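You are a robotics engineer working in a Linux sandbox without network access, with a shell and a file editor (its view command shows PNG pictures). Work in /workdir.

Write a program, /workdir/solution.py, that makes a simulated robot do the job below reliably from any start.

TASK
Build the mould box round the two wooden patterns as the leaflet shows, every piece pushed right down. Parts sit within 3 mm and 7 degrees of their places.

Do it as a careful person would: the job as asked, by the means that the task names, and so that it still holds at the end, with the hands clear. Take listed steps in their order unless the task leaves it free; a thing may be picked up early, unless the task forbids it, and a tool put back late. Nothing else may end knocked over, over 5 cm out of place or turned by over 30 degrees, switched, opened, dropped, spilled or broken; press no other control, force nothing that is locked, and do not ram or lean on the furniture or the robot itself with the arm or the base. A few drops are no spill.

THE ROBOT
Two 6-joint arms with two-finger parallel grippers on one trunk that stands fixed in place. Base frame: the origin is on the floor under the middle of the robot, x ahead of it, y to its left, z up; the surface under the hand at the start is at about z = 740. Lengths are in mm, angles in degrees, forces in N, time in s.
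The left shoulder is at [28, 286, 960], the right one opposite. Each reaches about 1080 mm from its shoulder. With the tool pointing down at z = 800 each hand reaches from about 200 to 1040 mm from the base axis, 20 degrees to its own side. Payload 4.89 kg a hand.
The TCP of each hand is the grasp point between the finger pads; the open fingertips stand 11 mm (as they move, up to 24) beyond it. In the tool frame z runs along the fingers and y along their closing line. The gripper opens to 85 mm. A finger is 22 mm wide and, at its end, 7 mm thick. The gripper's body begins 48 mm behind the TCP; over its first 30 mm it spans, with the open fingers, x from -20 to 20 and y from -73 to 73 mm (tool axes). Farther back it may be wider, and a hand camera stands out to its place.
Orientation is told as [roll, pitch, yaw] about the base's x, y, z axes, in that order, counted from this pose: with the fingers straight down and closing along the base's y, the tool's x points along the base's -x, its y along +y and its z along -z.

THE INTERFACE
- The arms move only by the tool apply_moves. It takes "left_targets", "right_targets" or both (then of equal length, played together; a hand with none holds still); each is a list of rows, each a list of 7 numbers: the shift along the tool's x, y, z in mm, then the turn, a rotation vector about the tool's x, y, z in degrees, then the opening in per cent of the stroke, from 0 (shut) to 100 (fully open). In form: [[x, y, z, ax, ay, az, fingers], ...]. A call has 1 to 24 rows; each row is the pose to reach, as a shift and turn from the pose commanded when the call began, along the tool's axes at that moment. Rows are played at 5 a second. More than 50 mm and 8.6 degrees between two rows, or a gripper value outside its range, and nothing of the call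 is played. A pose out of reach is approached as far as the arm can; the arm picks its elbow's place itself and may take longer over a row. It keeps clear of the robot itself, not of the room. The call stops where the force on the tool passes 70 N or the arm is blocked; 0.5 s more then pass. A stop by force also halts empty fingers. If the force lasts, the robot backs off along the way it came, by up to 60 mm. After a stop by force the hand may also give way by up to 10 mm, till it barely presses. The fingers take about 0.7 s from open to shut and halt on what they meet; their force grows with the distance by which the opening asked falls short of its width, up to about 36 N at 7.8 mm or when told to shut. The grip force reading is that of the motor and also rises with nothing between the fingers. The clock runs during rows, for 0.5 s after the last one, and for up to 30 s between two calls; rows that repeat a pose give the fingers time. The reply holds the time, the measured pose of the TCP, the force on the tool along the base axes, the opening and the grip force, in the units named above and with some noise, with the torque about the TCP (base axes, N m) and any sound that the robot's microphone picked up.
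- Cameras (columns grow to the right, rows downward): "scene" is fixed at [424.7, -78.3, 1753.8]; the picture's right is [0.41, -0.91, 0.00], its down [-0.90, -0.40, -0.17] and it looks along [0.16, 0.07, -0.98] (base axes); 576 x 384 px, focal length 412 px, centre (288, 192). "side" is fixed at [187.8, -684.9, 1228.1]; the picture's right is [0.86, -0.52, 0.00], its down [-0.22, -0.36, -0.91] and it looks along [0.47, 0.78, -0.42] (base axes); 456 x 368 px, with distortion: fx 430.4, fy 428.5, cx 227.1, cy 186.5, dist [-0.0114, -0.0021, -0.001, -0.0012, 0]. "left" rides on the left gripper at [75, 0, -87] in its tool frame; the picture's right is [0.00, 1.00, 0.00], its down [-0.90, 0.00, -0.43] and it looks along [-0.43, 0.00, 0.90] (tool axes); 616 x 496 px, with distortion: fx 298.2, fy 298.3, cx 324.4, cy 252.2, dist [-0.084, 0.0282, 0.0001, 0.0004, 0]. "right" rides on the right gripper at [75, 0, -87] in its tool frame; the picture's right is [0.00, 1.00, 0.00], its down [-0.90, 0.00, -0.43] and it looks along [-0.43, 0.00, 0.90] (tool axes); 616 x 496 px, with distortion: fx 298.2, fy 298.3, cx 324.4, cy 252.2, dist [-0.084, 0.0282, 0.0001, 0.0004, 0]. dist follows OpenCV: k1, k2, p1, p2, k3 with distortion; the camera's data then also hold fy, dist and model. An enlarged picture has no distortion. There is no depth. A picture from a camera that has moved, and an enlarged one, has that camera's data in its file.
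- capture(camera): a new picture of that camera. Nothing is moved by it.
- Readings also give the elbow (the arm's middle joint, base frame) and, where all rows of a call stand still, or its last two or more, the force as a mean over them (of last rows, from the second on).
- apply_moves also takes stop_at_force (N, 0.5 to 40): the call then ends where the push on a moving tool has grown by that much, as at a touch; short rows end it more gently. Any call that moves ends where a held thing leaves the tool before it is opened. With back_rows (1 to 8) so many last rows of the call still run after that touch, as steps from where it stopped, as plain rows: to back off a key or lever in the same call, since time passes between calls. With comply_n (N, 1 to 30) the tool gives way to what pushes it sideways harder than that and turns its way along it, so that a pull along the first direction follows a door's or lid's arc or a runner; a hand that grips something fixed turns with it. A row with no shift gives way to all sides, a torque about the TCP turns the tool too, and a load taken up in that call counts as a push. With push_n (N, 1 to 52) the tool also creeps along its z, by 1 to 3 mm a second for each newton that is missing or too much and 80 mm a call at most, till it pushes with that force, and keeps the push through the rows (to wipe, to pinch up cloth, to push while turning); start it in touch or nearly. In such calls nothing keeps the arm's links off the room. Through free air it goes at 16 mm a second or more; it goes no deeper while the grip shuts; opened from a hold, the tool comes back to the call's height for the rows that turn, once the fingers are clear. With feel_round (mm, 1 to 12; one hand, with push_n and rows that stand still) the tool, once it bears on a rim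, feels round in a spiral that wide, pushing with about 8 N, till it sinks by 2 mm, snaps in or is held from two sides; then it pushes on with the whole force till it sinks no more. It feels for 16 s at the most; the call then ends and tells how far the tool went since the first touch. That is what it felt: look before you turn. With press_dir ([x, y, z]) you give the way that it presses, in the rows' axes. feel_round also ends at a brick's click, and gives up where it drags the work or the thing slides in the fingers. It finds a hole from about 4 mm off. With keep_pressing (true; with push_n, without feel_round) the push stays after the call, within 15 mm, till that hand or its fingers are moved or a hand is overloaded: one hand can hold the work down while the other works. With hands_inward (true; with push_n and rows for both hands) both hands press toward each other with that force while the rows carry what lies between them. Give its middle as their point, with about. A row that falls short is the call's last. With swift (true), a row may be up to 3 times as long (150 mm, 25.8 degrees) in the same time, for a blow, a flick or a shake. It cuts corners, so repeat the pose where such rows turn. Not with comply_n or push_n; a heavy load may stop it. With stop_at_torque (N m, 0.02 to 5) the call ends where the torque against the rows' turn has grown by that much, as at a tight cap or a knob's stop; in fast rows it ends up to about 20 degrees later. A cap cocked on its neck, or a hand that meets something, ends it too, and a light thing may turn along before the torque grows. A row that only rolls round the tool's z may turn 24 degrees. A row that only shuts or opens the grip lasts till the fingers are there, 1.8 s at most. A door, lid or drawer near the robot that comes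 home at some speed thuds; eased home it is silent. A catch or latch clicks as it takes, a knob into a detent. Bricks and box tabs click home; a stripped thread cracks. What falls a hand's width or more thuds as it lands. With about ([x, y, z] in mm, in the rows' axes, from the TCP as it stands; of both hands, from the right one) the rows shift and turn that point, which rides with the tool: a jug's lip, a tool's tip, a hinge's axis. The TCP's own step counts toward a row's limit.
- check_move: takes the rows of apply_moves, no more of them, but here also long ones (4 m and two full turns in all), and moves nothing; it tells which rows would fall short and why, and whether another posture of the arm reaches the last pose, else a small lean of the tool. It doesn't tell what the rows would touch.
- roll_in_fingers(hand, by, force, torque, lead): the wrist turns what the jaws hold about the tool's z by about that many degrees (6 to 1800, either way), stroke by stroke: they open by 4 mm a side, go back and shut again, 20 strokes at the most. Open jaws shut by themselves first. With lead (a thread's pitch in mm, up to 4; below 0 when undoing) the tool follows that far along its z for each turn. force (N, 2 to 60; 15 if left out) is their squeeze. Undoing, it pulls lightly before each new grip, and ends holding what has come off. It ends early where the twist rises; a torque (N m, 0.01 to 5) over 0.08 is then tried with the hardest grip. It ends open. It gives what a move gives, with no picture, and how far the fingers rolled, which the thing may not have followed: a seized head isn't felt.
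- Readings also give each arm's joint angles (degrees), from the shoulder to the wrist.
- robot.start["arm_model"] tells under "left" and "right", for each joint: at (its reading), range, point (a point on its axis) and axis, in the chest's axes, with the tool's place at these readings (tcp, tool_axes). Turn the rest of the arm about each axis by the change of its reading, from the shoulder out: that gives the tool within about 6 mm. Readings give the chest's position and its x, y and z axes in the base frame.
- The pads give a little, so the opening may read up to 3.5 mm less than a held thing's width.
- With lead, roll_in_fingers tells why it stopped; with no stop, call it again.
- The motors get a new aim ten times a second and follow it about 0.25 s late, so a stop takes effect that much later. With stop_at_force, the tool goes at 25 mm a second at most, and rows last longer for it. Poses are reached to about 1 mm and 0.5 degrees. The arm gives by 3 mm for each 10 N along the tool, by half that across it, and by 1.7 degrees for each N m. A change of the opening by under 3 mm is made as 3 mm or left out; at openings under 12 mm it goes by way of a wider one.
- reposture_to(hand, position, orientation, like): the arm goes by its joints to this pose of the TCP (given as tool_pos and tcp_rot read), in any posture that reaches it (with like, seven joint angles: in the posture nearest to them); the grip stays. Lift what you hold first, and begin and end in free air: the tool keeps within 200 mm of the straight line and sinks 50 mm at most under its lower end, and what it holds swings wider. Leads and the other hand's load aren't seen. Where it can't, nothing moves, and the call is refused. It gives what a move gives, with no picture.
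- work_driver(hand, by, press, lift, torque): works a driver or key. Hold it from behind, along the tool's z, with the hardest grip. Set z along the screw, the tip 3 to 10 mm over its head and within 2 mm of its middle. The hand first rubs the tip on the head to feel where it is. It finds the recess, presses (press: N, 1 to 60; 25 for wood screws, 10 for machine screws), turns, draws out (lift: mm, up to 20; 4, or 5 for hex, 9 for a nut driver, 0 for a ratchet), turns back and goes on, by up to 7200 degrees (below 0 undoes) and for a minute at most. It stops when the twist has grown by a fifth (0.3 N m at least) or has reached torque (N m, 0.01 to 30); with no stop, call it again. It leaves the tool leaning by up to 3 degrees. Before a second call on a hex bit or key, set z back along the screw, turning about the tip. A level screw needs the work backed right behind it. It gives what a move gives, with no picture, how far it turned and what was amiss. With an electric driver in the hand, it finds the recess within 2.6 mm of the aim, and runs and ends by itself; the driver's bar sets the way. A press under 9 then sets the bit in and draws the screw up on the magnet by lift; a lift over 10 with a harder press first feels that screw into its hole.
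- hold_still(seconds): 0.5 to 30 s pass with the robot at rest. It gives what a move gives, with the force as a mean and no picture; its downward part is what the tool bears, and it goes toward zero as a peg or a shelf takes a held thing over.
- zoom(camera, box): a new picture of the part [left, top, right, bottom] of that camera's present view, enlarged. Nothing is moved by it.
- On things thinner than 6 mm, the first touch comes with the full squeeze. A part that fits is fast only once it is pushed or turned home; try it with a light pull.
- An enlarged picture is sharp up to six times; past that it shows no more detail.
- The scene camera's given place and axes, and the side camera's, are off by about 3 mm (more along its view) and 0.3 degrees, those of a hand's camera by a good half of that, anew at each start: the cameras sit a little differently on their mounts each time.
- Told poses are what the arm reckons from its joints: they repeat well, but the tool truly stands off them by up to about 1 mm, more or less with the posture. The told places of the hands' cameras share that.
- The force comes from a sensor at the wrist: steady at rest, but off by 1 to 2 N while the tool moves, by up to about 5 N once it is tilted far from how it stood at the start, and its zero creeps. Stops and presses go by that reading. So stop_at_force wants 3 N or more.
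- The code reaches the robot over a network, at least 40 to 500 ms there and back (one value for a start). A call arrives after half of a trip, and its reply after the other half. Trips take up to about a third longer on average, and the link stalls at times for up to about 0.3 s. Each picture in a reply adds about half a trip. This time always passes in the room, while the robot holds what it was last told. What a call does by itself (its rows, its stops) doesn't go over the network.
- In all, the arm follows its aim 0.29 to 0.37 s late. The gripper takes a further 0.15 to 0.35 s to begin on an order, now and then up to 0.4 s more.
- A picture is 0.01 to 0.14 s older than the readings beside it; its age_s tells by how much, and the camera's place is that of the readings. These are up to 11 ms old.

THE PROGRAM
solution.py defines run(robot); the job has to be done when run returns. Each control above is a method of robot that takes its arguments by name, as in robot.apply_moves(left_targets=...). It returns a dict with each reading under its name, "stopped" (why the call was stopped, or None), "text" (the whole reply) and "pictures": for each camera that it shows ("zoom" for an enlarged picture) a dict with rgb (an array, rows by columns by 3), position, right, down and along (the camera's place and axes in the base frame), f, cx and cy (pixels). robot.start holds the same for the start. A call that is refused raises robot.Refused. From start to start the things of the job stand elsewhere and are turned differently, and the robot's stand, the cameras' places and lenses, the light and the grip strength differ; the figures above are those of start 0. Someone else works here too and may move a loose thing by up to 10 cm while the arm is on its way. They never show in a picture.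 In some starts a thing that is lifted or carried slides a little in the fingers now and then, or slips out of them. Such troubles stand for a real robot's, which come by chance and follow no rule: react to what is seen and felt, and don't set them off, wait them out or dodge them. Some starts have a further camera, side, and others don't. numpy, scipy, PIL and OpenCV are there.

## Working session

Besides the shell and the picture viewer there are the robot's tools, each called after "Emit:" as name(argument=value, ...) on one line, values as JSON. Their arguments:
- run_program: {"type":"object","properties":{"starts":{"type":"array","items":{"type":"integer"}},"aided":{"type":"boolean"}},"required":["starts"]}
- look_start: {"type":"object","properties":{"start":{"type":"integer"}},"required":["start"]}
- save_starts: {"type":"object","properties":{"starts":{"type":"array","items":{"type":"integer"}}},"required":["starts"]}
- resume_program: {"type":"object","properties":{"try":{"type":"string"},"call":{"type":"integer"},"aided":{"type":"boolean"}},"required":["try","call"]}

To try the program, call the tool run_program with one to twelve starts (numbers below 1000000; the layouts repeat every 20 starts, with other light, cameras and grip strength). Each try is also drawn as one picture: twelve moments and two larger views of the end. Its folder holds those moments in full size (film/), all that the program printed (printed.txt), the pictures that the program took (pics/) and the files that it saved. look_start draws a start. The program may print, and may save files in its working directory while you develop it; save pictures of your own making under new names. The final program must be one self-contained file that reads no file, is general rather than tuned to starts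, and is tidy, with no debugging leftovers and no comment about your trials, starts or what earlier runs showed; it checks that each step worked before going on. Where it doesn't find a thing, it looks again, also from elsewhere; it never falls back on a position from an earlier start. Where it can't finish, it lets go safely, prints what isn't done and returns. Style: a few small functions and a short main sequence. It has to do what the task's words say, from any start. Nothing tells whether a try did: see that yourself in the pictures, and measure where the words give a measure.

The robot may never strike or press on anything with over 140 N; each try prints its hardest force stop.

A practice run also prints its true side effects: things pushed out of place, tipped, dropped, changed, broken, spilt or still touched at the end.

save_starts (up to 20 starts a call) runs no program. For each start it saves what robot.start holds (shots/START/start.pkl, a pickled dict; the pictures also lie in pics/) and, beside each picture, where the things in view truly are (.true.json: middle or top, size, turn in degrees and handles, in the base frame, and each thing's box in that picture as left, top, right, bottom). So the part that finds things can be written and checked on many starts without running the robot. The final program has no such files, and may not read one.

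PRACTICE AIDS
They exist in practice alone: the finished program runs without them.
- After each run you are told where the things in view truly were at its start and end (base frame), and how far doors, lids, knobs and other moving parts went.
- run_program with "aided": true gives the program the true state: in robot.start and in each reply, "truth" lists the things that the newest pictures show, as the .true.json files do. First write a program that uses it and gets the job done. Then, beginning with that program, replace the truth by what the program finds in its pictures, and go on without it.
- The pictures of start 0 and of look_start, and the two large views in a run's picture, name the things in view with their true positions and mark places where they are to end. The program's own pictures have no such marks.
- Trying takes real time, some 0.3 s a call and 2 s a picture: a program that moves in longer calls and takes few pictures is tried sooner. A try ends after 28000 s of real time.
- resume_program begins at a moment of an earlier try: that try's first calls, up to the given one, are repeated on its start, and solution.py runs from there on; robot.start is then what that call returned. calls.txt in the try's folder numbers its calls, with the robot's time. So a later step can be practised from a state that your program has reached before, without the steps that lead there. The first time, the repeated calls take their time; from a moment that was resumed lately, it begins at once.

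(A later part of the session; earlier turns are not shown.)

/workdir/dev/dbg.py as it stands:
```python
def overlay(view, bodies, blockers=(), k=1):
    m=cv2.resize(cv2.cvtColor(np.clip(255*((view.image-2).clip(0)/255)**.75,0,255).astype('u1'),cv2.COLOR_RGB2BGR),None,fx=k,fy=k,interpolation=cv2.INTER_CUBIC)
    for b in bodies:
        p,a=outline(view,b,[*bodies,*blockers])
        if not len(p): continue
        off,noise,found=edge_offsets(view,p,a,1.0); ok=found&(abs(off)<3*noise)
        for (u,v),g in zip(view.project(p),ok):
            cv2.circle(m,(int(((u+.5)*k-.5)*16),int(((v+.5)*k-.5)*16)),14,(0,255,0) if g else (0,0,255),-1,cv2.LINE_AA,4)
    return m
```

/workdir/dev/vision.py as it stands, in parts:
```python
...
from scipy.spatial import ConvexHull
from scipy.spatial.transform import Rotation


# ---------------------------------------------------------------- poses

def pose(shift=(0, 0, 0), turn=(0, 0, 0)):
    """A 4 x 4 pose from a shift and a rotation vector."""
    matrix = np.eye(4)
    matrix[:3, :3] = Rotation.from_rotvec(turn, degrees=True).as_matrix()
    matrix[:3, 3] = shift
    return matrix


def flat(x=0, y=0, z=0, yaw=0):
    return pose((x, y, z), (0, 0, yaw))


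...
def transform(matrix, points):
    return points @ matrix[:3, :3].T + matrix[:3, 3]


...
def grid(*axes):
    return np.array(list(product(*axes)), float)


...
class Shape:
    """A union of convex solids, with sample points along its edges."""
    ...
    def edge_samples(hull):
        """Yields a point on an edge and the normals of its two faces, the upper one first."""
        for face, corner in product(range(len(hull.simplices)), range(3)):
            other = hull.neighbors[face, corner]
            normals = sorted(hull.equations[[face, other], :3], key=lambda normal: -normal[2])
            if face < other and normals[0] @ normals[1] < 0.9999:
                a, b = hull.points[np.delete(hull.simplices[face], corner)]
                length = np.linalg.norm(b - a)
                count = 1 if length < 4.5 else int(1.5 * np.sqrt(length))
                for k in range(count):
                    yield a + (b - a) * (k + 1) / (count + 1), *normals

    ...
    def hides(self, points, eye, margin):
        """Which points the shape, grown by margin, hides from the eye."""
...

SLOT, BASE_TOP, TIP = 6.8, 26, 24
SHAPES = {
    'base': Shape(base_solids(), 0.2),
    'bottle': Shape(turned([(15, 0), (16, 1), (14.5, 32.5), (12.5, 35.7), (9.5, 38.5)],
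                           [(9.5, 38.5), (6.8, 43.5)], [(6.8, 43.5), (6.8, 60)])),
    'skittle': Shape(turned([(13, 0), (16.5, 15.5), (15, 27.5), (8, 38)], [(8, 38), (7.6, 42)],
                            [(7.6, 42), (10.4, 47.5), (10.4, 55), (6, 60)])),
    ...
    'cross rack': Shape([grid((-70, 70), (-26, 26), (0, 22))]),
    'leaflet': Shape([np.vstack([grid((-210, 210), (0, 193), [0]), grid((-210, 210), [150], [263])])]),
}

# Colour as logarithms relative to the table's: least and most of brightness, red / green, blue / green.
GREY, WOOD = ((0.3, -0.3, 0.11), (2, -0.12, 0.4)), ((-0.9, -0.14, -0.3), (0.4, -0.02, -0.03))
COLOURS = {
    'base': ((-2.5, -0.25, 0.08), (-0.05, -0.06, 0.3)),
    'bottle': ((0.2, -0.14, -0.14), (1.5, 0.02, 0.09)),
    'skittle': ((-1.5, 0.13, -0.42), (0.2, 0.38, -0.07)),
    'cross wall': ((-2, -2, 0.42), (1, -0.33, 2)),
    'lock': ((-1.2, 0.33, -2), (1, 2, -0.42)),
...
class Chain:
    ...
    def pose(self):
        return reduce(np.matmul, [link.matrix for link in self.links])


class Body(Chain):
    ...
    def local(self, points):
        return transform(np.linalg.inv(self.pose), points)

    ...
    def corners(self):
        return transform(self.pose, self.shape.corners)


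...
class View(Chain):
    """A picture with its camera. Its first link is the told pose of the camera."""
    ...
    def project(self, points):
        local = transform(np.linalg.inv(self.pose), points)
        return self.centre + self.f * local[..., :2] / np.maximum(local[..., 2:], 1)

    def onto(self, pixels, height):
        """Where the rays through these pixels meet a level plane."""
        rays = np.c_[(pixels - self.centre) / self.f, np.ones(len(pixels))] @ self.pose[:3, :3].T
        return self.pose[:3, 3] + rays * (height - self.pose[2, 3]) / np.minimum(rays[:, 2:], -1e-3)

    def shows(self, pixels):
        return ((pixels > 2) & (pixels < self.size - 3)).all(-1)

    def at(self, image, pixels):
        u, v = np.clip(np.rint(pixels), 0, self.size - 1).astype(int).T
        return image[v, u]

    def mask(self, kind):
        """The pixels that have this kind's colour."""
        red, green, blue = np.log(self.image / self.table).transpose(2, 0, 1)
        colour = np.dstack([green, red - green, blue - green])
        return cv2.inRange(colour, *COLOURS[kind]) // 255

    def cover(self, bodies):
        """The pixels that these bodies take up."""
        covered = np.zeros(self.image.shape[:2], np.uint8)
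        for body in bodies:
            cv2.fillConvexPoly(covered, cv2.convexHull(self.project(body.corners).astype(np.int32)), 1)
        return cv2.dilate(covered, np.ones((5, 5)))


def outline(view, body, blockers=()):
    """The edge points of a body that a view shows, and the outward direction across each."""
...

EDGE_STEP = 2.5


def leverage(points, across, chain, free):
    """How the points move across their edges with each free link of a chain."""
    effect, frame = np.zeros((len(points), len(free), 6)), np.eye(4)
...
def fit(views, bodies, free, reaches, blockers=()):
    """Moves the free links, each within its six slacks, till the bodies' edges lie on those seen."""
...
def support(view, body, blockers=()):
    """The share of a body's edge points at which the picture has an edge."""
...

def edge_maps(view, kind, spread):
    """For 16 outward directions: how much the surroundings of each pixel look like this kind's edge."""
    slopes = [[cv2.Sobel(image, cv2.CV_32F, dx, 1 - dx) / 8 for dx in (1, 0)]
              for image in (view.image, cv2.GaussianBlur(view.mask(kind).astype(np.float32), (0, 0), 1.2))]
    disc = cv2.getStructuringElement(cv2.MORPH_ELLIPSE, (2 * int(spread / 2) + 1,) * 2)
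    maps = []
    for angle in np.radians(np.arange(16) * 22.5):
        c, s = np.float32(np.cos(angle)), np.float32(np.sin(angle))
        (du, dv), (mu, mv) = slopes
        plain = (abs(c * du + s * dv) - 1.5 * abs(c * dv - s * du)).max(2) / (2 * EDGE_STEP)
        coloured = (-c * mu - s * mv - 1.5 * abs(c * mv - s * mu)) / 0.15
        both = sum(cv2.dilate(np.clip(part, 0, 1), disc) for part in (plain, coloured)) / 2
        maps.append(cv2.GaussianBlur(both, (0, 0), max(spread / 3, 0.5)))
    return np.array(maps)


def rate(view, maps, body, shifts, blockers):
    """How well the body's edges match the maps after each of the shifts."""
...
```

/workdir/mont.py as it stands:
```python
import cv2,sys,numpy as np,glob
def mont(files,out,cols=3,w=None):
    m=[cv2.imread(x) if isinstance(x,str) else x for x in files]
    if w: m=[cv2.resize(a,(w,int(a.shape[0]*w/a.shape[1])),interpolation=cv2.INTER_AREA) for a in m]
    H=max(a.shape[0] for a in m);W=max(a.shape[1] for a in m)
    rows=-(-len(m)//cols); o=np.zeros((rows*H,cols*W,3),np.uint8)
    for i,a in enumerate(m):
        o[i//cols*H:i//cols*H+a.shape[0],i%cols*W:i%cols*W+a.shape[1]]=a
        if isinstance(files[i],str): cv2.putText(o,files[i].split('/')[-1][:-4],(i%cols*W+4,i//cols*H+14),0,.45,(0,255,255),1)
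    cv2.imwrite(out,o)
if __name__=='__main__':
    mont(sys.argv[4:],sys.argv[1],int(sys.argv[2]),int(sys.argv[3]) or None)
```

View /tmp/m.png

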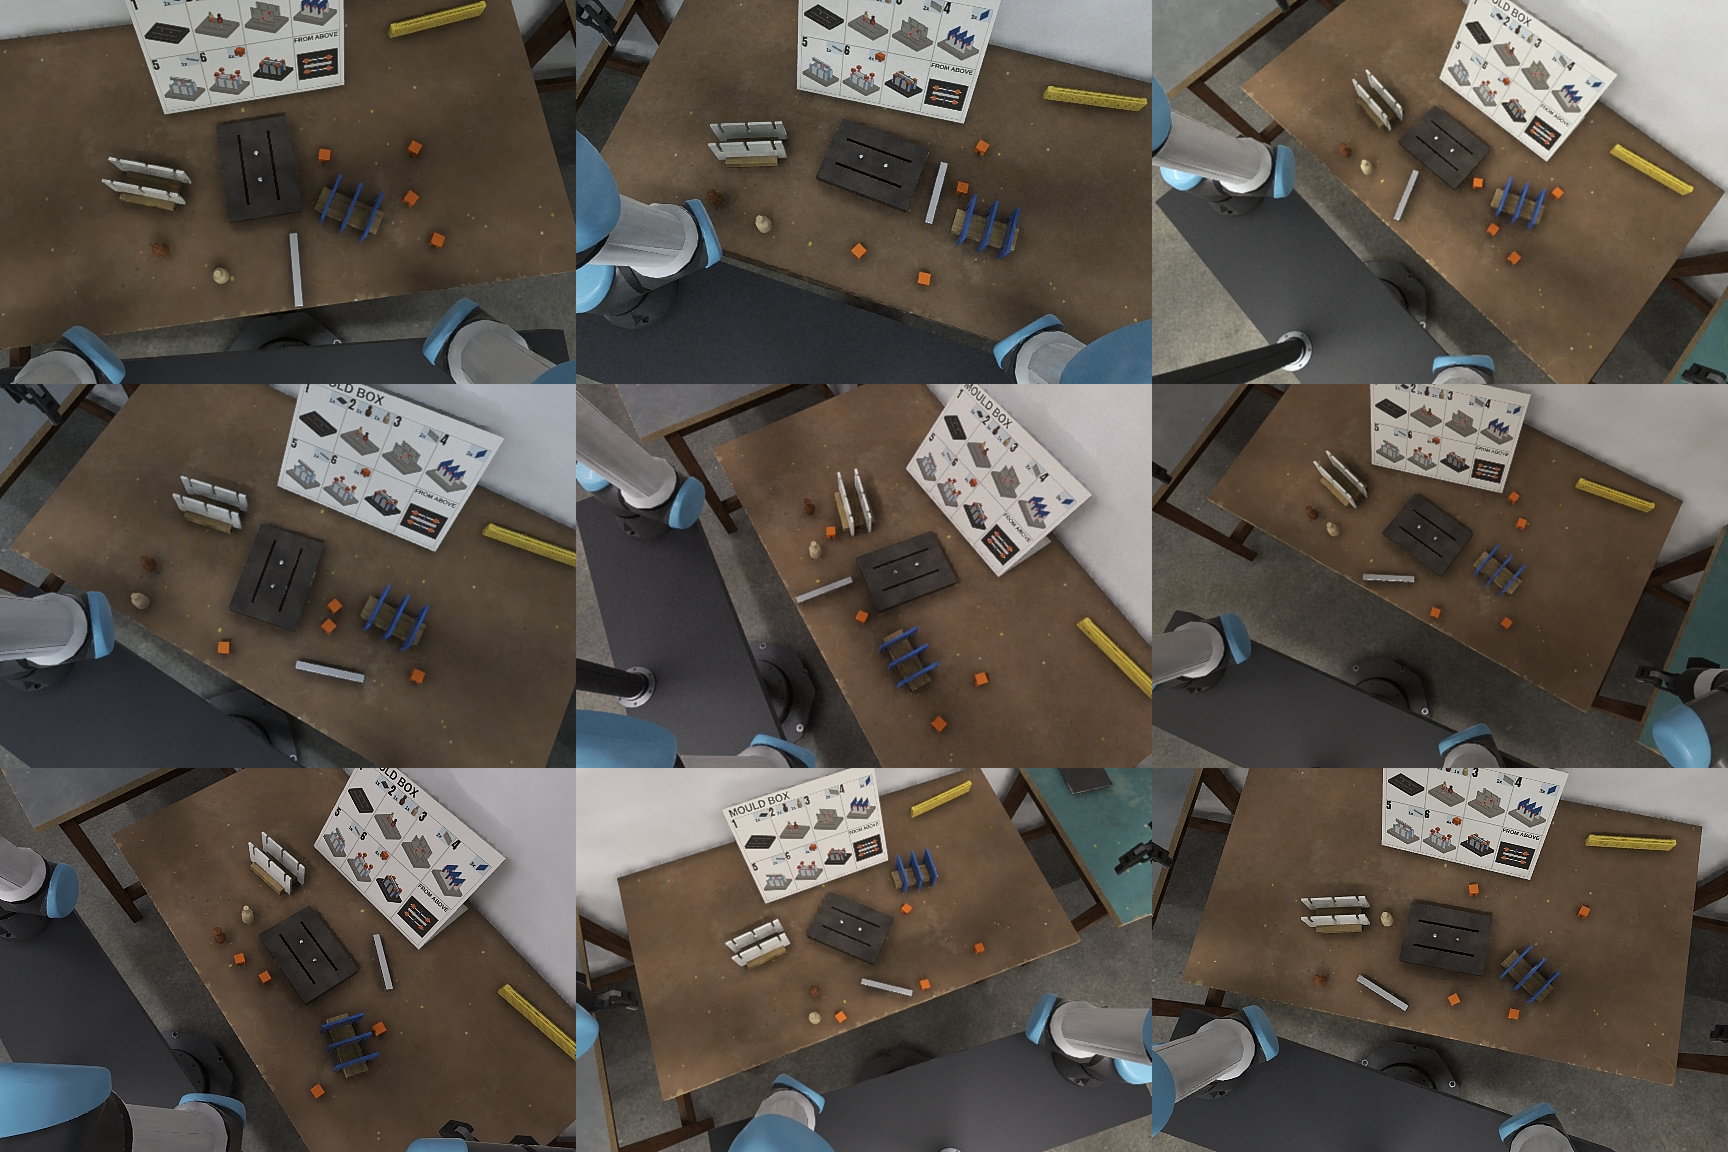

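```bash
cd /workdir; python3 - <<'E'
s=open('dev/vision.py').read()
s=s.replace("\n\nEDGE_STEP = 2.5\n\n","\n")
s=s.replace("SLOT, BASE_TOP, TIP = 6.8, 26, 24\n","")
s=s.replace('''from scipy.spatial.transform import Rotation

''','''from scipy.spatial.transform import Rotation

TABLE = 740         # height of the table top
BASE_TOP = 26       # thickness of the base
SLOT = 6.8          # width of all slots and grooves
TIP = 24            # how far the shut fingertips stand beyond the TCP
EDGE_STEP = 2.5     # least change of colour per pixel that counts as an edge

''')
s=s.replace("""Shape([np.vstack([grid((-210, 210), (0, 193), [0]), grid((-210, 210), [150], [263])])])""","""Shape([np.vstack([grid((-210, 210), (-17, 176), [0]), grid((-210, 210), [133], [263])])])""")
s=s.replace("""                count = 1 if length < 4.5 else int(1.5 * np.sqrt(length))
""","""                count = 1 if length < 4.5 else int(1.5 * np.sqrt(length))
""")
s+='''

def search(view, maps, kind, cells, step, known):
    """The best of all turns of a thing at these places: its rating and its body."""
    middle, radius = cells.mean(0), np.linalg.norm(SHAPES[kind].corners[:, :2], axis=1).max()
    best = 0, None
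    for yaw in np.arange(0, SYMMETRY.get(kind, 180), np.degrees(1.5 * step / radius)):
        ratings = rate(view, maps, Body(kind, flat(*middle, yaw)), cells - middle, known)
        if ratings.max() > best[0]:
            best = ratings.max(), Body(kind, flat(*cells[ratings.argmax()], yaw))
    return best


def find(view, kind, known):
    """The clearest thing of a kind that a view shows besides the known ones, or None."""
    size, foot = np.ptp(SHAPES[kind].corners, axis=0), TABLE + 6 * ('wall' in kind)
    pixel = np.linalg.norm(view.onto(view.size[None] / 2, foot) - view.pose[:3, 3]) / view.f
    step = max(size[0] / 45, 1.2 * pixel, 1.0)
    maps = edge_maps(view, kind, step / pixel)
    mask = cv2.morphologyEx(view.mask(kind) & ~view.cover(known), cv2.MORPH_OPEN, np.ones((2, 2)))
    hits = []
    for blob in cv2.findContours(cv2.dilate(mask, np.ones((5, 5))), cv2.RETR_EXTERNAL, cv2.CHAIN_APPROX_NONE)[0]:
        pixels = np.argwhere(cv2.drawContours(0 * mask, [blob], 0, 1, cv2.FILLED))[:, ::-1]
        cells = np.unique(np.rint(view.onto(pixels, foot + min(size[2] / 2, 30))[:, :2] / step), axis=0) * step
        cells = cells[(abs(cells - (600, 0)) < (400, 650)).all(1)]
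        if len(cells) * step ** 2 > size[0] * size[1] / 5:
            hits.append(search(view, maps, kind, np.c_[cells, [foot] * len(cells)], step, known))
    for rating, body in sorted(hits, key=lambda hit: -hit[0])[:3]:
        if rating > 0.3:
            fit([view], [body], {body.links[0]: (5, 5, 1, 0, 0, 5)}, step * np.array([1.5, 1, 0.7, 0.5]), known)
            body.dbg = rating, support(view, body, known)
            if support(view, body, known) > 0.5:
                return body
    return None


def table_colour(picture):
    view = View(picture)
    pixels = view.project(grid(range(350, 800, 15), range(-450, 450, 15), [TABLE]))
    return np.median(view.at(view.image, pixels[view.shows(pixels)]), axis=0)
'''
s=s.replace("\n# Colour as","SYMMETRY = {'leaflet': 360, 'lock': 90, 'bottle': 1, 'skittle': 1}      # degrees; the others 180\n\n# Colour as")
open('dev/vision.py','w').write(s)
E
cat > dev/truth.py <<'E'
import json,numpy as np
NAMES={'mould box base':'base','bottle pattern':'bottle','skittle pattern':'skittle','long wall':'long wall','cross wall':'cross wall','hold-down bar':'bar','corner lock':'lock','leaflet':'leaflet','long wall rack':'long rack','cross wall rack':'cross rack'}
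def truth(n):
    out={}
    for cam in('scene','side','left','right'):
        try: t=json.load(open(f'/workdir/shots/{n%20}/pics/000_{cam}.true.json'))['things']
        except FileNotFoundError: continue
        for x in t: out[(NAMES.get(x['name'],x['name']),*x['centre'])]=x['yaw']
    return [(k[0],np.array(k[1:]),y) for k,y in out.items()]
E
cat > dev/t_find.py <<'E'
import pickle,time,sys
exec(open('dev/vision.py').read()); exec(open('dev/dbg.py').read()); exec(open('dev/truth.py').read())
from mont import mont
ims=[]
for n in map(int,sys.argv[2:]):
    pic=pickle.load(open(f'runs/009_start{n}/scene.pkl','rb'))[0] if sys.argv[1]=='p' else pickle.load(open(f'shots/{n}/start.pkl','rb'))['pictures']['scene']
    v=View(pic,table=table_colour(pic)); known=[]; T=truth(n); t=time.time(); line=''
    for kind,c in(('leaflet',1),('base',1),('long wall',2),('cross wall',3),('lock',4),('bar',1),('bottle',1),('skittle',1)):
        for k in range(c+1):
            b=find(v,kind,known)
            if b is None:
                if k<c: line+=f' MISSING {kind};'
                break
            p=b.pose[:3,3] if kind!='leaflet' else transform(b.pose,np.array([0,79.5,0]))
            yaw=np.degrees(np.arctan2(b.pose[1,0],b.pose[0,0])); S=SYMMETRY.get(kind,180)
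            e,ye=min((np.linalg.norm(p[:2]-q[:2]),(yaw-y+S/2)%S-S/2) for kk,q,y in T if kk==kind)
            line+=f" {kind[:2]}{'!EXTRA' if k==c else ''} {e:.0f}/{ye:.0f} ({b.dbg[0]:.2f},{b.dbg[1]:.2f})"
            if k<c: known.append(b)
    print(n,f'{time.time()-t:.1f}s',line); ims.append(overlay(v,known))
mont(ims,'/tmp/m.png',3,576)
E
PYTHONPATH=. python3 dev/t_find.py p 0 1 2 3 4 5 6 7 8 9
```

```text
Traceback (most recent call last):
  File "/workdir/dev/t_find.py", line 2, in <module>
    exec(open('dev/vision.py').read()); exec(open('dev/dbg.py').read()); exec(open('dev/truth.py').read())
    ~~~~^^^^^^^^^^^^^^^^^^^^^^^^^^^^^^
  File "<string>", line 9, in <module>
ModuleNotFoundError: No module named 'cv2'
```

```bash
cd /workdir; sed -i 's/^import pickle,time,sys$/import pickle,time,sys; sys.path.insert(0,"\/workdir")/' dev/t_find.py; python3 dev/t_find.py p 0 1 2 3 4 5 6 7 8 9
```

```text
0 29.7s  le 6/-0 (0.87,1.00) ba 5/0 (0.52,0.99) lo 4/-0 (0.55,0.92) lo 5/-0 (0.50,0.92) lo!EXTRA 258/87 (0.41,0.53) cr 6/-0 (0.55,0.87) cr 6/-1 (0.54,0.84) cr 7/-1 (0.52,0.87) lo 6/2 (0.59,0.99) lo 6/3 (0.57,0.97) lo 6/-13 (0.56,0.71) lo 6/-8 (0.53,1.00) ba 6/0 (0.78,0.71) bo 5/0 (0.69,0.90) bo!EXTRA 327/-0 (0.31,0.75) sk 6/-0 (0.53,0.80)
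1 33.4s  le 11/0 (0.95,1.00) le!EXTRA 485/-2 (0.96,1.00) ba 10/-0 (0.61,0.98) lo 10/-1 (0.53,0.89) lo 10/-0 (0.50,0.81) lo!EXTRA 358/-75 (0.39,0.74) cr 11/-0 (0.82,0.99) cr 9/0 (0.74,1.00) cr 9/-0 (0.72,0.71) cr!EXTRA 264/-14 (0.30,0.52) lo 11/-1 (0.64,0.99) lo 10/-0 (0.59,0.81) lo 11/-2 (0.56,0.96) lo 13/-9 (0.54,0.72) ba 10/0 (0.90,1.00) ba!EXTRA 733/-86 (0.38,0.59) bo 9/-0 (0.75,0.91) bo!EXTRA 335/0 (0.44,0.67) sk 10/0 (0.60,0.90)
2 42.5s  le 5/-0 (0.98,1.00) le!EXTRA 515/-4 (0.99,0.89) ba 4/-1 (0.66,0.99) lo 5/0 (0.59,0.91) lo 5/0 (0.53,0.87) lo!EXTRA 431/70 (0.47,0.66) cr 3/-0 (0.67,0.86) cr 3/-0 (0.62,0.92) cr 3/-0 (0.56,0.80) cr!EXTRA 561/46 (0.48,0.66) lo 5/0 (0.65,0.97) lo 4/-1 (0.57,0.87) lo 4/-10 (0.54,0.77) lo 3/-6 (0.53,0.86) ba 4/0 (0.81,0.97) ba!EXTRA 452/-90 (0.41,0.75) bo 4/-0 (0.66,0.93) bo!EXTRA 429/-0 (0.37,0.63) sk 4/0 (0.52,0.81)
3 29.3s  le 7/-0 (0.85,1.00) ba 7/0 (0.52,0.94) lo 8/-0 (0.56,0.82) lo 8/-0 (0.52,0.82) lo!EXTRA 305/-60 (0.42,0.67) cr 6/-0 (0.78,0.82) cr 6/-0 (0.70,0.68) cr 6/0 (0.65,0.76) lo 6/2 (0.56,0.90) lo 6/1 (0.55,0.98) lo 6/-2 (0.52,0.91) lo 5/-4 (0.50,0.85) ba 7/-0 (0.79,0.81) ba!EXTRA 560/68 (0.39,0.78) bo 7/-0 (0.63,0.83) bo!EXTRA 382/0 (0.49,0.65) sk 7/-0 (0.55,0.84)
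4 26.1s  le 5/0 (0.86,1.00) ba 5/0 (0.64,0.98) lo 358/-10 (0.57,0.88) lo 7/0 (0.54,0.91) lo!EXTRA 8/0 (0.48,0.90) cr 6/-1 (0.76,0.83) cr 6/-4 (0.71,0.63) cr 6/-1 (0.62,0.86) lo 5/7 (0.57,0.89) lo 6/2 (0.57,0.91) lo 4/6 (0.56,0.66) lo 5/-1 (0.56,0.76) ba 4/0 (0.83,1.00) ba!EXTRA 503/-11 (0.45,0.61) bo 5/-0 (0.56,0.97) sk 5/-0 (0.59,0.88)
5 22.7s  le 4/-0 (0.67,0.94) ba 4/-0 (0.51,0.92) lo 3/-0 (0.71,0.80) lo 4/-0 (0.62,0.88) lo!EXTRA 901/-73 (0.41,1.00) cr 4/0 (0.75,0.92) cr 4/1 (0.64,0.66) cr 3/0 (0.53,0.79) cr!EXTRA 666/-90 (0.37,0.58) lo 3/-0 (0.59,0.95) lo 4/3 (0.57,0.88) lo 4/-5 (0.56,0.79) lo 4/4 (0.53,0.86) ba 3/-0 (0.71,0.82) ba!EXTRA 765/86 (0.50,0.67) bo 3/-0 (0.66,0.94) bo!EXTRA 160/-0 (0.43,0.63) sk 4/0 (0.64,0.79)
6 31.5s  le 5/0 (0.94,1.00) le!EXTRA 894/112 (0.47,0.51) ba 4/0 (0.49,0.94) lo 5/-0 (0.64,0.79) lo 4/-0 (0.60,0.86) lo!EXTRA 404/18 (0.41,0.57) cr 4/0 (0.68,1.00) cr 5/2 (0.67,1.00) cr 5/1 (0.66,0.90) lo 7/6 (0.58,0.97) lo 6/-1 (0.55,0.95) lo 3/4 (0.52,0.93) lo 4/-0 (0.50,0.95) ba 3/0 (0.77,0.94) ba!EXTRA 525/-23 (0.41,0.75) bo 4/-0 (0.67,0.93) bo!EXTRA 558/0 (0.48,0.77) sk 4/-0 (0.57,0.82)
7 26.2s  le 5/1 (0.71,0.90) ba 2/0 (0.51,0.99) lo 12/1 (0.54,0.74) lo 3/1 (0.49,0.93) lo!EXTRA 454/-7 (0.31,0.92) cr 2/1 (0.67,0.79) cr 241/-18 (0.58,0.68) cr 251/-26 (0.58,0.78) cr!EXTRA 2/1 (0.57,0.87) lo 3/5 (0.60,0.96) lo 2/5 (0.57,1.00) lo 2/0 (0.55,0.87) lo 3/31 (0.48,0.57) ba 2/-0 (0.71,0.68) ba!EXTRA 399/25 (0.38,0.61) bo 3/0 (0.68,1.00) bo!EXTRA 225/0 (0.38,0.64) sk 3/0 (0.63,0.90)
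8 24.9s  le 3/-0 (0.87,1.00) ba 4/-1 (0.51,0.91) lo 998/28 (0.59,0.54) lo 3/-1 (0.56,0.90) lo!EXTRA 1010/36 (0.52,0.72) cr 7/-1 (0.64,0.80) cr 5/-0 (0.60,0.84) cr 4/-1 (0.58,0.79) cr!EXTRA 703/66 (0.39,0.52) lo 6/-2 (0.57,1.00) lo 8/12 (0.55,0.87) lo 6/9 (0.53,0.94) lo 6/-10 (0.52,0.80) ba 6/-1 (0.79,0.76) ba!EXTRA 879/77 (0.52,0.86) bo 6/0 (0.70,0.95) bo!EXTRA 125/-0 (0.41,0.62) sk 5/0 (0.51,0.88)
9 18.2s  le 6/-0 (0.94,1.00) ba 6/-0 (0.47,0.99) lo 5/-0 (0.55,0.84) lo 2/2 (0.52,0.83) lo!EXTRA 219/-30 (0.39,0.68) cr 7/-0 (0.80,1.00) cr 6/-0 (0.77,0.86) cr 7/-0 (0.67,0.69) lo 8/0 (0.64,0.78) lo 5/-4 (0.55,0.78) lo 8/-7 (0.54,0.96) lo 5/-9 (0.49,0.95) ba 4/-1 (0.87,1.00) bo 5/-0 (0.72,1.00) bo!EXTRA 283/-0 (0.49,0.61) sk 4/-0 (0.54,0.83) sk!EXTRA 242/-0 (0.31,0.52)
```

```bash
cd /workdir; cat > dev/t_mask.py <<'E'
import pickle,time,sys; sys.path.insert(0,"/workdir")
exec(open('dev/vision.py').read())
from mont import mont
ims=[]
C={'base':(90,90,90),'bottle':(0,255,255),'skittle':(0,0,255),'cross wall':(255,0,0),'lock':(0,140,255),'bar':(255,255,255),'long rack':(0,120,0)}
for n in map(int,sys.argv[1:]):
    pic=pickle.load(open(f'runs/009_start{n}/scene.pkl','rb'))[0]
    v=View(pic,table=table_colour(pic)); o=np.zeros_like(pic['rgb'])
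    for k,c in C.items(): o[v.mask(k)>0]=c
    ims.append(o); print(v.table)
mont(ims,'/tmp/m.png',2,800)
E
python3 dev/t_mask.py 2 4 7 8
```

```text
[82.446945 70.71559  56.509407]
[80.025314 68.43627  56.03219 ]
[81.24811 64.9206  51.39364]
[99.095055 78.89723  60.816174]
```

View /tmp/m.png

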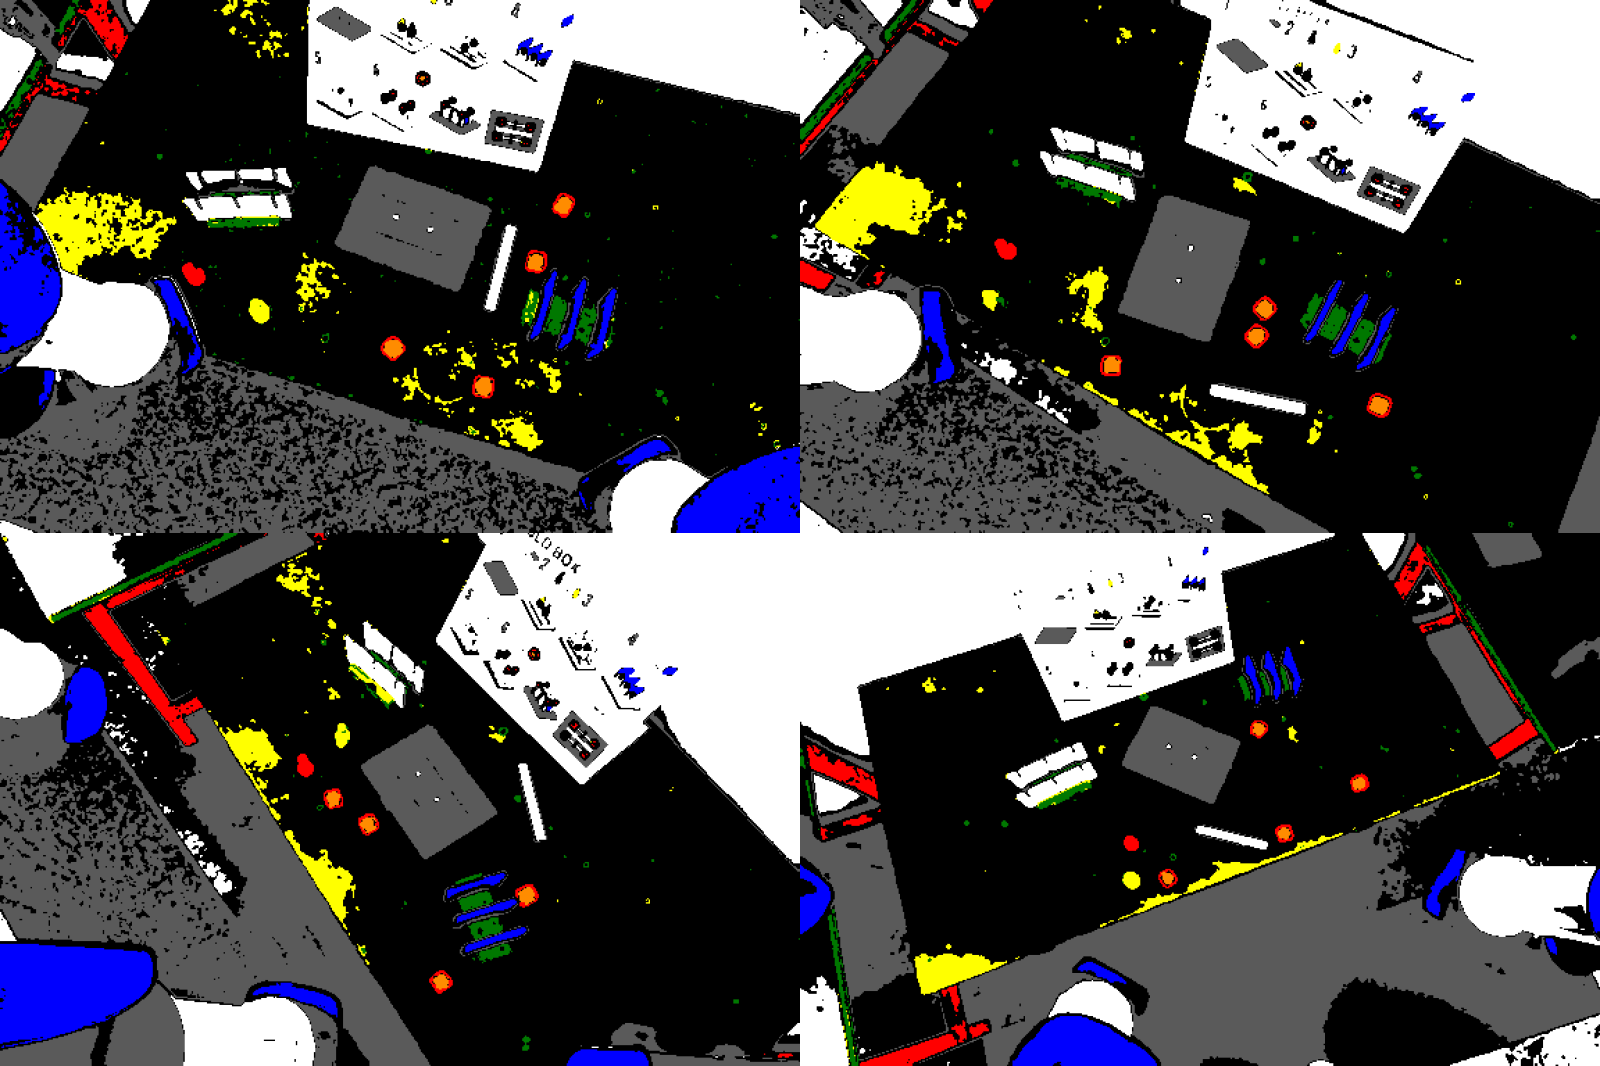

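```bash
cd /workdir; cat > dev/t_col.py <<'E'
import pickle,time,sys; sys.path.insert(0,"/workdir")
exec(open('dev/vision.py').read()); exec(open('dev/truth.py').read())
for n in range(10):
    pic=pickle.load(open(f'runs/009_start{n}/scene.pkl','rb'))[0]
    v=View(pic,table=table_colour(pic)); T=truth(n)
    r,g,b=np.log(v.image/v.table).transpose(2,0,1); col=np.dstack([g,r-g,b-g])
    q=[p for k,p,y in T if k=='bottle'][0]
    B=Body('bottle',flat(q[0],q[1],740)); fit([v],[B],{B.links[0]:(8,8,0,0,0,0)},[10,8,5,3,2])
    m=cv2.erode(v.cover([B]),np.ones((8,8)))>0
    t=(v.mask('bottle')>0)&(v.cover([B])==0)
    px=v.project(grid(range(260,800,3),range(-100,420,3),[740])); px=px[v.shows(px)]; tt=v.at(t,px); c=v.at(col,px)[tt]
    print(n,'bottle L',np.percentile(col[m][:,0],[10,50,90]).round(2),'a',np.percentile(col[m][:,1],[10,90]).round(2),'b',np.percentile(col[m][:,2],[10,90]).round(2),'| patches',tt.mean().round(3),np.percentile(c[:,0],[50,90,99]).round(2),np.percentile(c[:,1],[10,90]).round(2),np.percentile(c[:,2],[10,90]).round(2))
E
python3 dev/t_col.py
```

```text
0 bottle L [0.31 0.62 0.82] a [-0.09 -0.04] b [-0.04  0.01] | patches 0.029 [0.22 0.46 0.57] [-0.05  0.01] [-0.11  0.02]
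1 bottle L [0.13 0.68 0.84] a [-0.1  -0.01] b [-0.03  0.02] | patches 0.024 [0.22 0.27 0.41] [-0.04  0.02] [-0.09  0.01]
2 bottle L [0.34 0.63 0.77] a [-0.08 -0.04] b [-0.02  0.02] | patches 0.017 [0.22 0.31 0.42] [-0.04  0.01] [-0.11  0.01]
3 bottle L [0.26 0.57 0.8 ] a [-0.11 -0.05] b [-0.03  0.05] | patches 0.046 [0.25 0.32 0.48] [-0.04  0.01] [-0.05  0.02]
4 bottle L [0.   0.26 0.54] a [-0.07 -0.04] b [-0.04  0.01] | patches 0.02 [0.21 0.24 0.29] [-0.02  0.01] [-0.04  0.01]
5 bottle L [0.22 0.52 0.74] a [-0.11 -0.06] b [-0.02  0.03] | patches 0.037 [0.23 0.42 0.57] [-0.06  0.  ] [-0.09  0.03]
6 bottle L [0.34 0.59 0.8 ] a [-0.07 -0.02] b [-0.06  0.  ] | patches 0.02 [0.28 0.53 0.72] [-0.06  0.02] [-0.12  0.05]
7 bottle L [0.17 0.49 0.77] a [-0.1  -0.06] b [-0.03  0.02] | patches 0.052 [0.23 0.43 0.51] [-0.05  0.  ] [-0.09  0.03]
8 bottle L [0.58 0.7  0.74] a [-0.11 -0.07] b [-0.02  0.03] | patches 0.028 [0.27 0.39 0.48] [-0.07  0.  ] [-0.11  0.04]
9 bottle L [0.44 0.68 0.79] a [-0.12 -0.07] b [-0.01  0.04] | patches 0.026 [0.23 0.33 0.46] [-0.06  0.  ] [-0.1   0.04]
```

```bash
cd /workdir; python3 - <<'E'
s=open('dev/vision.py').read()
a=s.index("    def mask(self, kind):"); b=s.index("    def cover(self, bodies):")
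s=s[:a]+'''    def likeness(self, kind):
        """How well each pixel has this kind's colour, from 0 to 1."""
        red, green, blue = np.log(self.image / self.table).transpose(2, 0, 1)
        colour, (least, most) = np.dstack([green, red - green, blue - green]), COLOURS[kind]
        return np.clip(0.5 + (np.minimum(colour - least, most - colour) / (0.4, 0.06, 0.06)).min(2), 0, 1)

'''+s[b:]
s=s.replace('''        u, v = np.clip(np.rint(pixels), 0, self.size - 1).astype(int).T
        return image[v, u]''','''        whole = np.clip(np.rint(pixels), 0, self.size - 1).astype(int)
        return image[whole[..., 1], whole[..., 0]]''')
s=s.replace("((0.2, -0.14, -0.14), (1.5, 0.02, 0.09))","((0.27, -0.15, -0.1), (1.5, 0.01, 0.09))")
a=s.index("def edge_maps("); b=s.index("def table_colour(")
s=s[:a]+'''def contrast(view, likeness, body, shifts, depth):
    """After each of the shifts: how much better the colour suits just inside a body than just outside."""
    points, across = outline(view, body)
    border = ~body.shape.hides(body.local(points + 2 * depth * across), body.local(view.pose[:3, 3]), 0)
    inner, outer = (view.project((points + way * depth * across)[border] + shifts[:, None]) for way in (-1, 1))
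    gain = (view.at(likeness, inner) - view.at(likeness, outer)) * view.shows(outer)
    return gain.sum(1) / max(border.sum(), len(body.shape.points) / 12)


def search(view, likeness, kind, places, step):
    """The best of all turns of a thing at these places: its contrast and its body."""
    middle, radius = places.mean(0), np.linalg.norm(SHAPES[kind].corners[:, :2], axis=1).max()
    yaws = np.arange(0, SYMMETRY.get(kind, 180), np.degrees(1.5 * step / radius))
    ratings = np.array([contrast(view, likeness, Body(kind, flat(*middle, yaw)), places - middle, step) for yaw in yaws])
    turn, place = np.unravel_index(ratings.argmax(), ratings.shape)
    return ratings.max(), Body(kind, flat(*places[place], yaws[turn]))


def find(view, kind, known):
    """The clearest thing of a kind that a view shows besides the known ones, or None."""
    size, foot = np.ptp(SHAPES[kind].corners, axis=0), TABLE + 6 * ('wall' in kind)
    pixel = np.linalg.norm(view.onto(view.size[None] / 2, foot) - view.pose[:3, 3]) / view.f
    step = max(size[0] / 50, 1.2 * pixel, 1.2)
    likeness = (view.likeness(kind) * (1 - view.cover(known))).astype(np.float32)
    mask = cv2.dilate(cv2.erode((likeness > 0.4).astype(np.uint8), np.ones((2, 2))), np.ones((6, 6)))
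    likeness, hits = cv2.GaussianBlur(likeness, (0, 0), 0.4 * step / pixel), []
    for blob in cv2.findContours(mask, cv2.RETR_EXTERNAL, cv2.CHAIN_APPROX_NONE)[0]:
        pixels = np.argwhere(cv2.drawContours(0 * mask, [blob], 0, 1, cv2.FILLED))[:, ::-1]
        cells = np.unique(np.rint(view.onto(pixels, foot + min(size[2] / 2, 30))[:, :2] / step), axis=0) * step
        cells = cells[(abs(cells - (600, 0)) < (380, 550)).all(1)]
        if len(cells) * step ** 2 > size[0] * max(size[1], 20) / 4:
            hits.append(search(view, likeness, kind, np.c_[cells, [foot] * len(cells)], step))
    for rating, body in sorted(hits, key=lambda hit: -hit[0]):
        if rating > 0.3:
            fit([view], [body], {body.links[0]: (5, 5, 1, 0, 0, 5)}, step * np.array([1.5, 1, 0.7, 0.5]), known)
            body.dbg = rating, support(view, body, known)
            if support(view, body, known) > 0.5:
                return body
    return None


'''+s[b:]
open('dev/vision.py','w').write(s)
E
python3 dev/t_find.py p 0 1 2 3 4 5 6 7 8 9
```

```text
0 57.8s  le 5/-0 (0.84,1.00) ba 7/0 (0.32,0.68) lo 4/-0 (0.35,0.92) MISSING long wall; cr 6/-0 (0.38,0.88) cr 7/-1 (0.31,0.87) cr 6/-1 (0.31,0.83) lo 6/-13 (0.66,0.71) lo 6/4 (0.62,0.97) lo 6/3 (0.51,0.99) MISSING lock; ba 6/0 (0.70,0.70) ba!EXTRA 330/-85 (0.31,0.67) bo 5/0 (0.60,0.90) sk 6/-0 (0.64,0.80)
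1 32.3s  le 11/0 (0.96,1.00) le!EXTRA 531/-2 (0.76,0.86) ba 3/-0 (0.36,0.61) lo 10/-1 (0.41,0.89) lo 10/-0 (0.39,0.81) lo!EXTRA 353/-75 (0.33,0.70) cr 15/0 (0.75,0.92) cr 11/-0 (0.69,1.00) cr 9/-0 (0.61,0.71) lo 10/-1 (0.61,0.62) lo 11/-1 (0.59,0.99) lo 10/-1 (0.48,0.82) lo 11/-2 (0.46,0.96) ba 10/0 (0.91,1.00) bo 9/-0 (0.54,0.91) sk 10/0 (0.64,0.90)
2 69.4s  le 5/-0 (0.95,1.00) le!EXTRA 522/-4 (0.90,0.72) ba 10/-1 (0.31,0.74) lo 429/71 (0.38,0.69) lo 443/68 (0.36,0.65) lo!EXTRA 5/0 (0.33,0.91) cr 3/-0 (0.57,0.85) cr 3/-0 (0.50,0.91) cr 3/-0 (0.40,0.81) lo 4/-10 (0.65,0.77) lo 3/-6 (0.59,0.86) lo 4/-5 (0.51,0.89) lo 5/0 (0.43,0.96) ba 508/-2 (0.42,0.73) ba!EXTRA 486/-71 (0.34,0.63) bo 4/-0 (0.62,0.93) sk 4/0 (0.65,0.81)
3 32.7s  le 8/-0 (0.73,1.00) MISSING base; lo 8/-0 (0.41,0.82) lo 8/-0 (0.38,0.81) cr 6/-0 (0.72,0.82) cr 6/-0 (0.64,0.68) cr 19/-0 (0.50,0.62) lo 7/-37 (0.59,0.66) lo 6/2 (0.58,0.87) lo 6/-3 (0.51,0.92) lo 5/19 (0.51,0.63) ba 9/-0 (0.72,0.76) bo 7/-0 (0.56,0.83) bo!EXTRA 332/0 (0.30,0.56) sk 8/0 (0.63,0.81)
4 31.7s  le 5/0 (0.82,1.00) ba 10/-0 (0.33,0.65) lo 7/0 (0.33,0.92) lo 475/7 (0.31,0.56) cr 6/-1 (0.69,0.83) cr 6/-0 (0.55,0.68) cr 6/-1 (0.49,0.86) lo 5/-2 (0.63,0.76) lo 5/-1 (0.62,0.72) lo 6/3 (0.58,0.91) lo 5/7 (0.55,0.89) ba 527/-6 (0.36,0.62) bo 5/-0 (0.49,0.94) sk 5/-0 (0.66,0.88)
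5 45.7s  le 4/-0 (0.52,0.94) ba 9/-0 (0.34,0.58) lo 3/-0 (0.49,0.78) lo 4/-0 (0.43,0.87) cr 4/0 (0.77,0.91) cr 4/1 (0.51,0.63) cr 3/0 (0.38,0.79) lo 4/-5 (0.61,0.79) lo 4/3 (0.56,0.88) lo 2/25 (0.56,0.62) lo 4/4 (0.49,0.86) ba 3/-0 (0.56,0.83) bo 3/-0 (0.57,0.94) sk 4/0 (0.66,0.79)
6 76.4s  le 5/0 (0.90,1.00) ba 8/0 (0.31,0.65) lo 8/-0 (0.49,0.79) lo 4/-0 (0.44,0.86) cr 4/-0 (0.67,1.00) cr 8/2 (0.64,0.92) cr 5/1 (0.60,0.90) lo 6/-1 (0.60,0.94) lo 4/-9 (0.59,0.95) lo 7/6 (0.57,0.97) lo 4/4 (0.50,0.93) ba 3/0 (0.78,0.94) bo 4/-0 (0.60,0.94) sk 4/-0 (0.67,0.82)
7 54.2s  le 5/1 (0.53,0.91) ba 7/0 (0.32,0.66) MISSING long wall; cr 2/1 (0.68,0.81) cr 2/1 (0.51,0.87) cr 3/1 (0.42,0.89) lo 3/5 (0.55,0.98) lo 3/-9 (0.54,0.86) lo 2/0 (0.53,0.88) lo 2/5 (0.49,1.00) ba 2/-0 (0.63,0.68) ba!EXTRA 396/36 (0.39,0.54) bo 3/0 (0.63,1.00) bo!EXTRA 225/0 (0.33,0.64) sk 3/0 (0.69,0.90)
8 47.1s  le 2/-0 (0.67,1.00) ba 4/-1 (0.31,0.66) lo 3/-1 (0.41,0.90) lo 2/-0 (0.32,0.86) cr 7/-1 (0.43,0.80) cr 5/-0 (0.41,0.85) cr 4/-1 (0.40,0.79) lo 8/38 (0.64,0.65) lo 5/10 (0.62,0.91) lo 8/-7 (0.54,0.74) lo 4/16 (0.47,0.71) ba 6/-1 (0.77,0.76) bo 6/0 (0.60,0.96) bo!EXTRA 92/0 (0.36,0.57) sk 5/0 (0.67,0.88)
9 31.6s  le 6/-0 (0.96,1.00) ba 3/-0 (0.33,0.76) lo 5/-0 (0.44,0.85) lo 6/0 (0.36,0.87) lo!EXTRA 217/-35 (0.33,0.74) cr 7/-0 (0.81,1.00) cr 10/-1 (0.72,0.89) cr 7/-0 (0.57,0.68) lo 5/-4 (0.63,0.78) lo 8/-7 (0.59,0.96) lo 8/0 (0.55,0.78) lo 5/4 (0.48,1.00) ba 4/-1 (0.83,1.00) bo 5/-0 (0.62,1.00) bo!EXTRA 283/-0 (0.33,0.61) sk 4/-0 (0.67,0.83) sk!EXTRA 242/-0 (0.30,0.52)
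```

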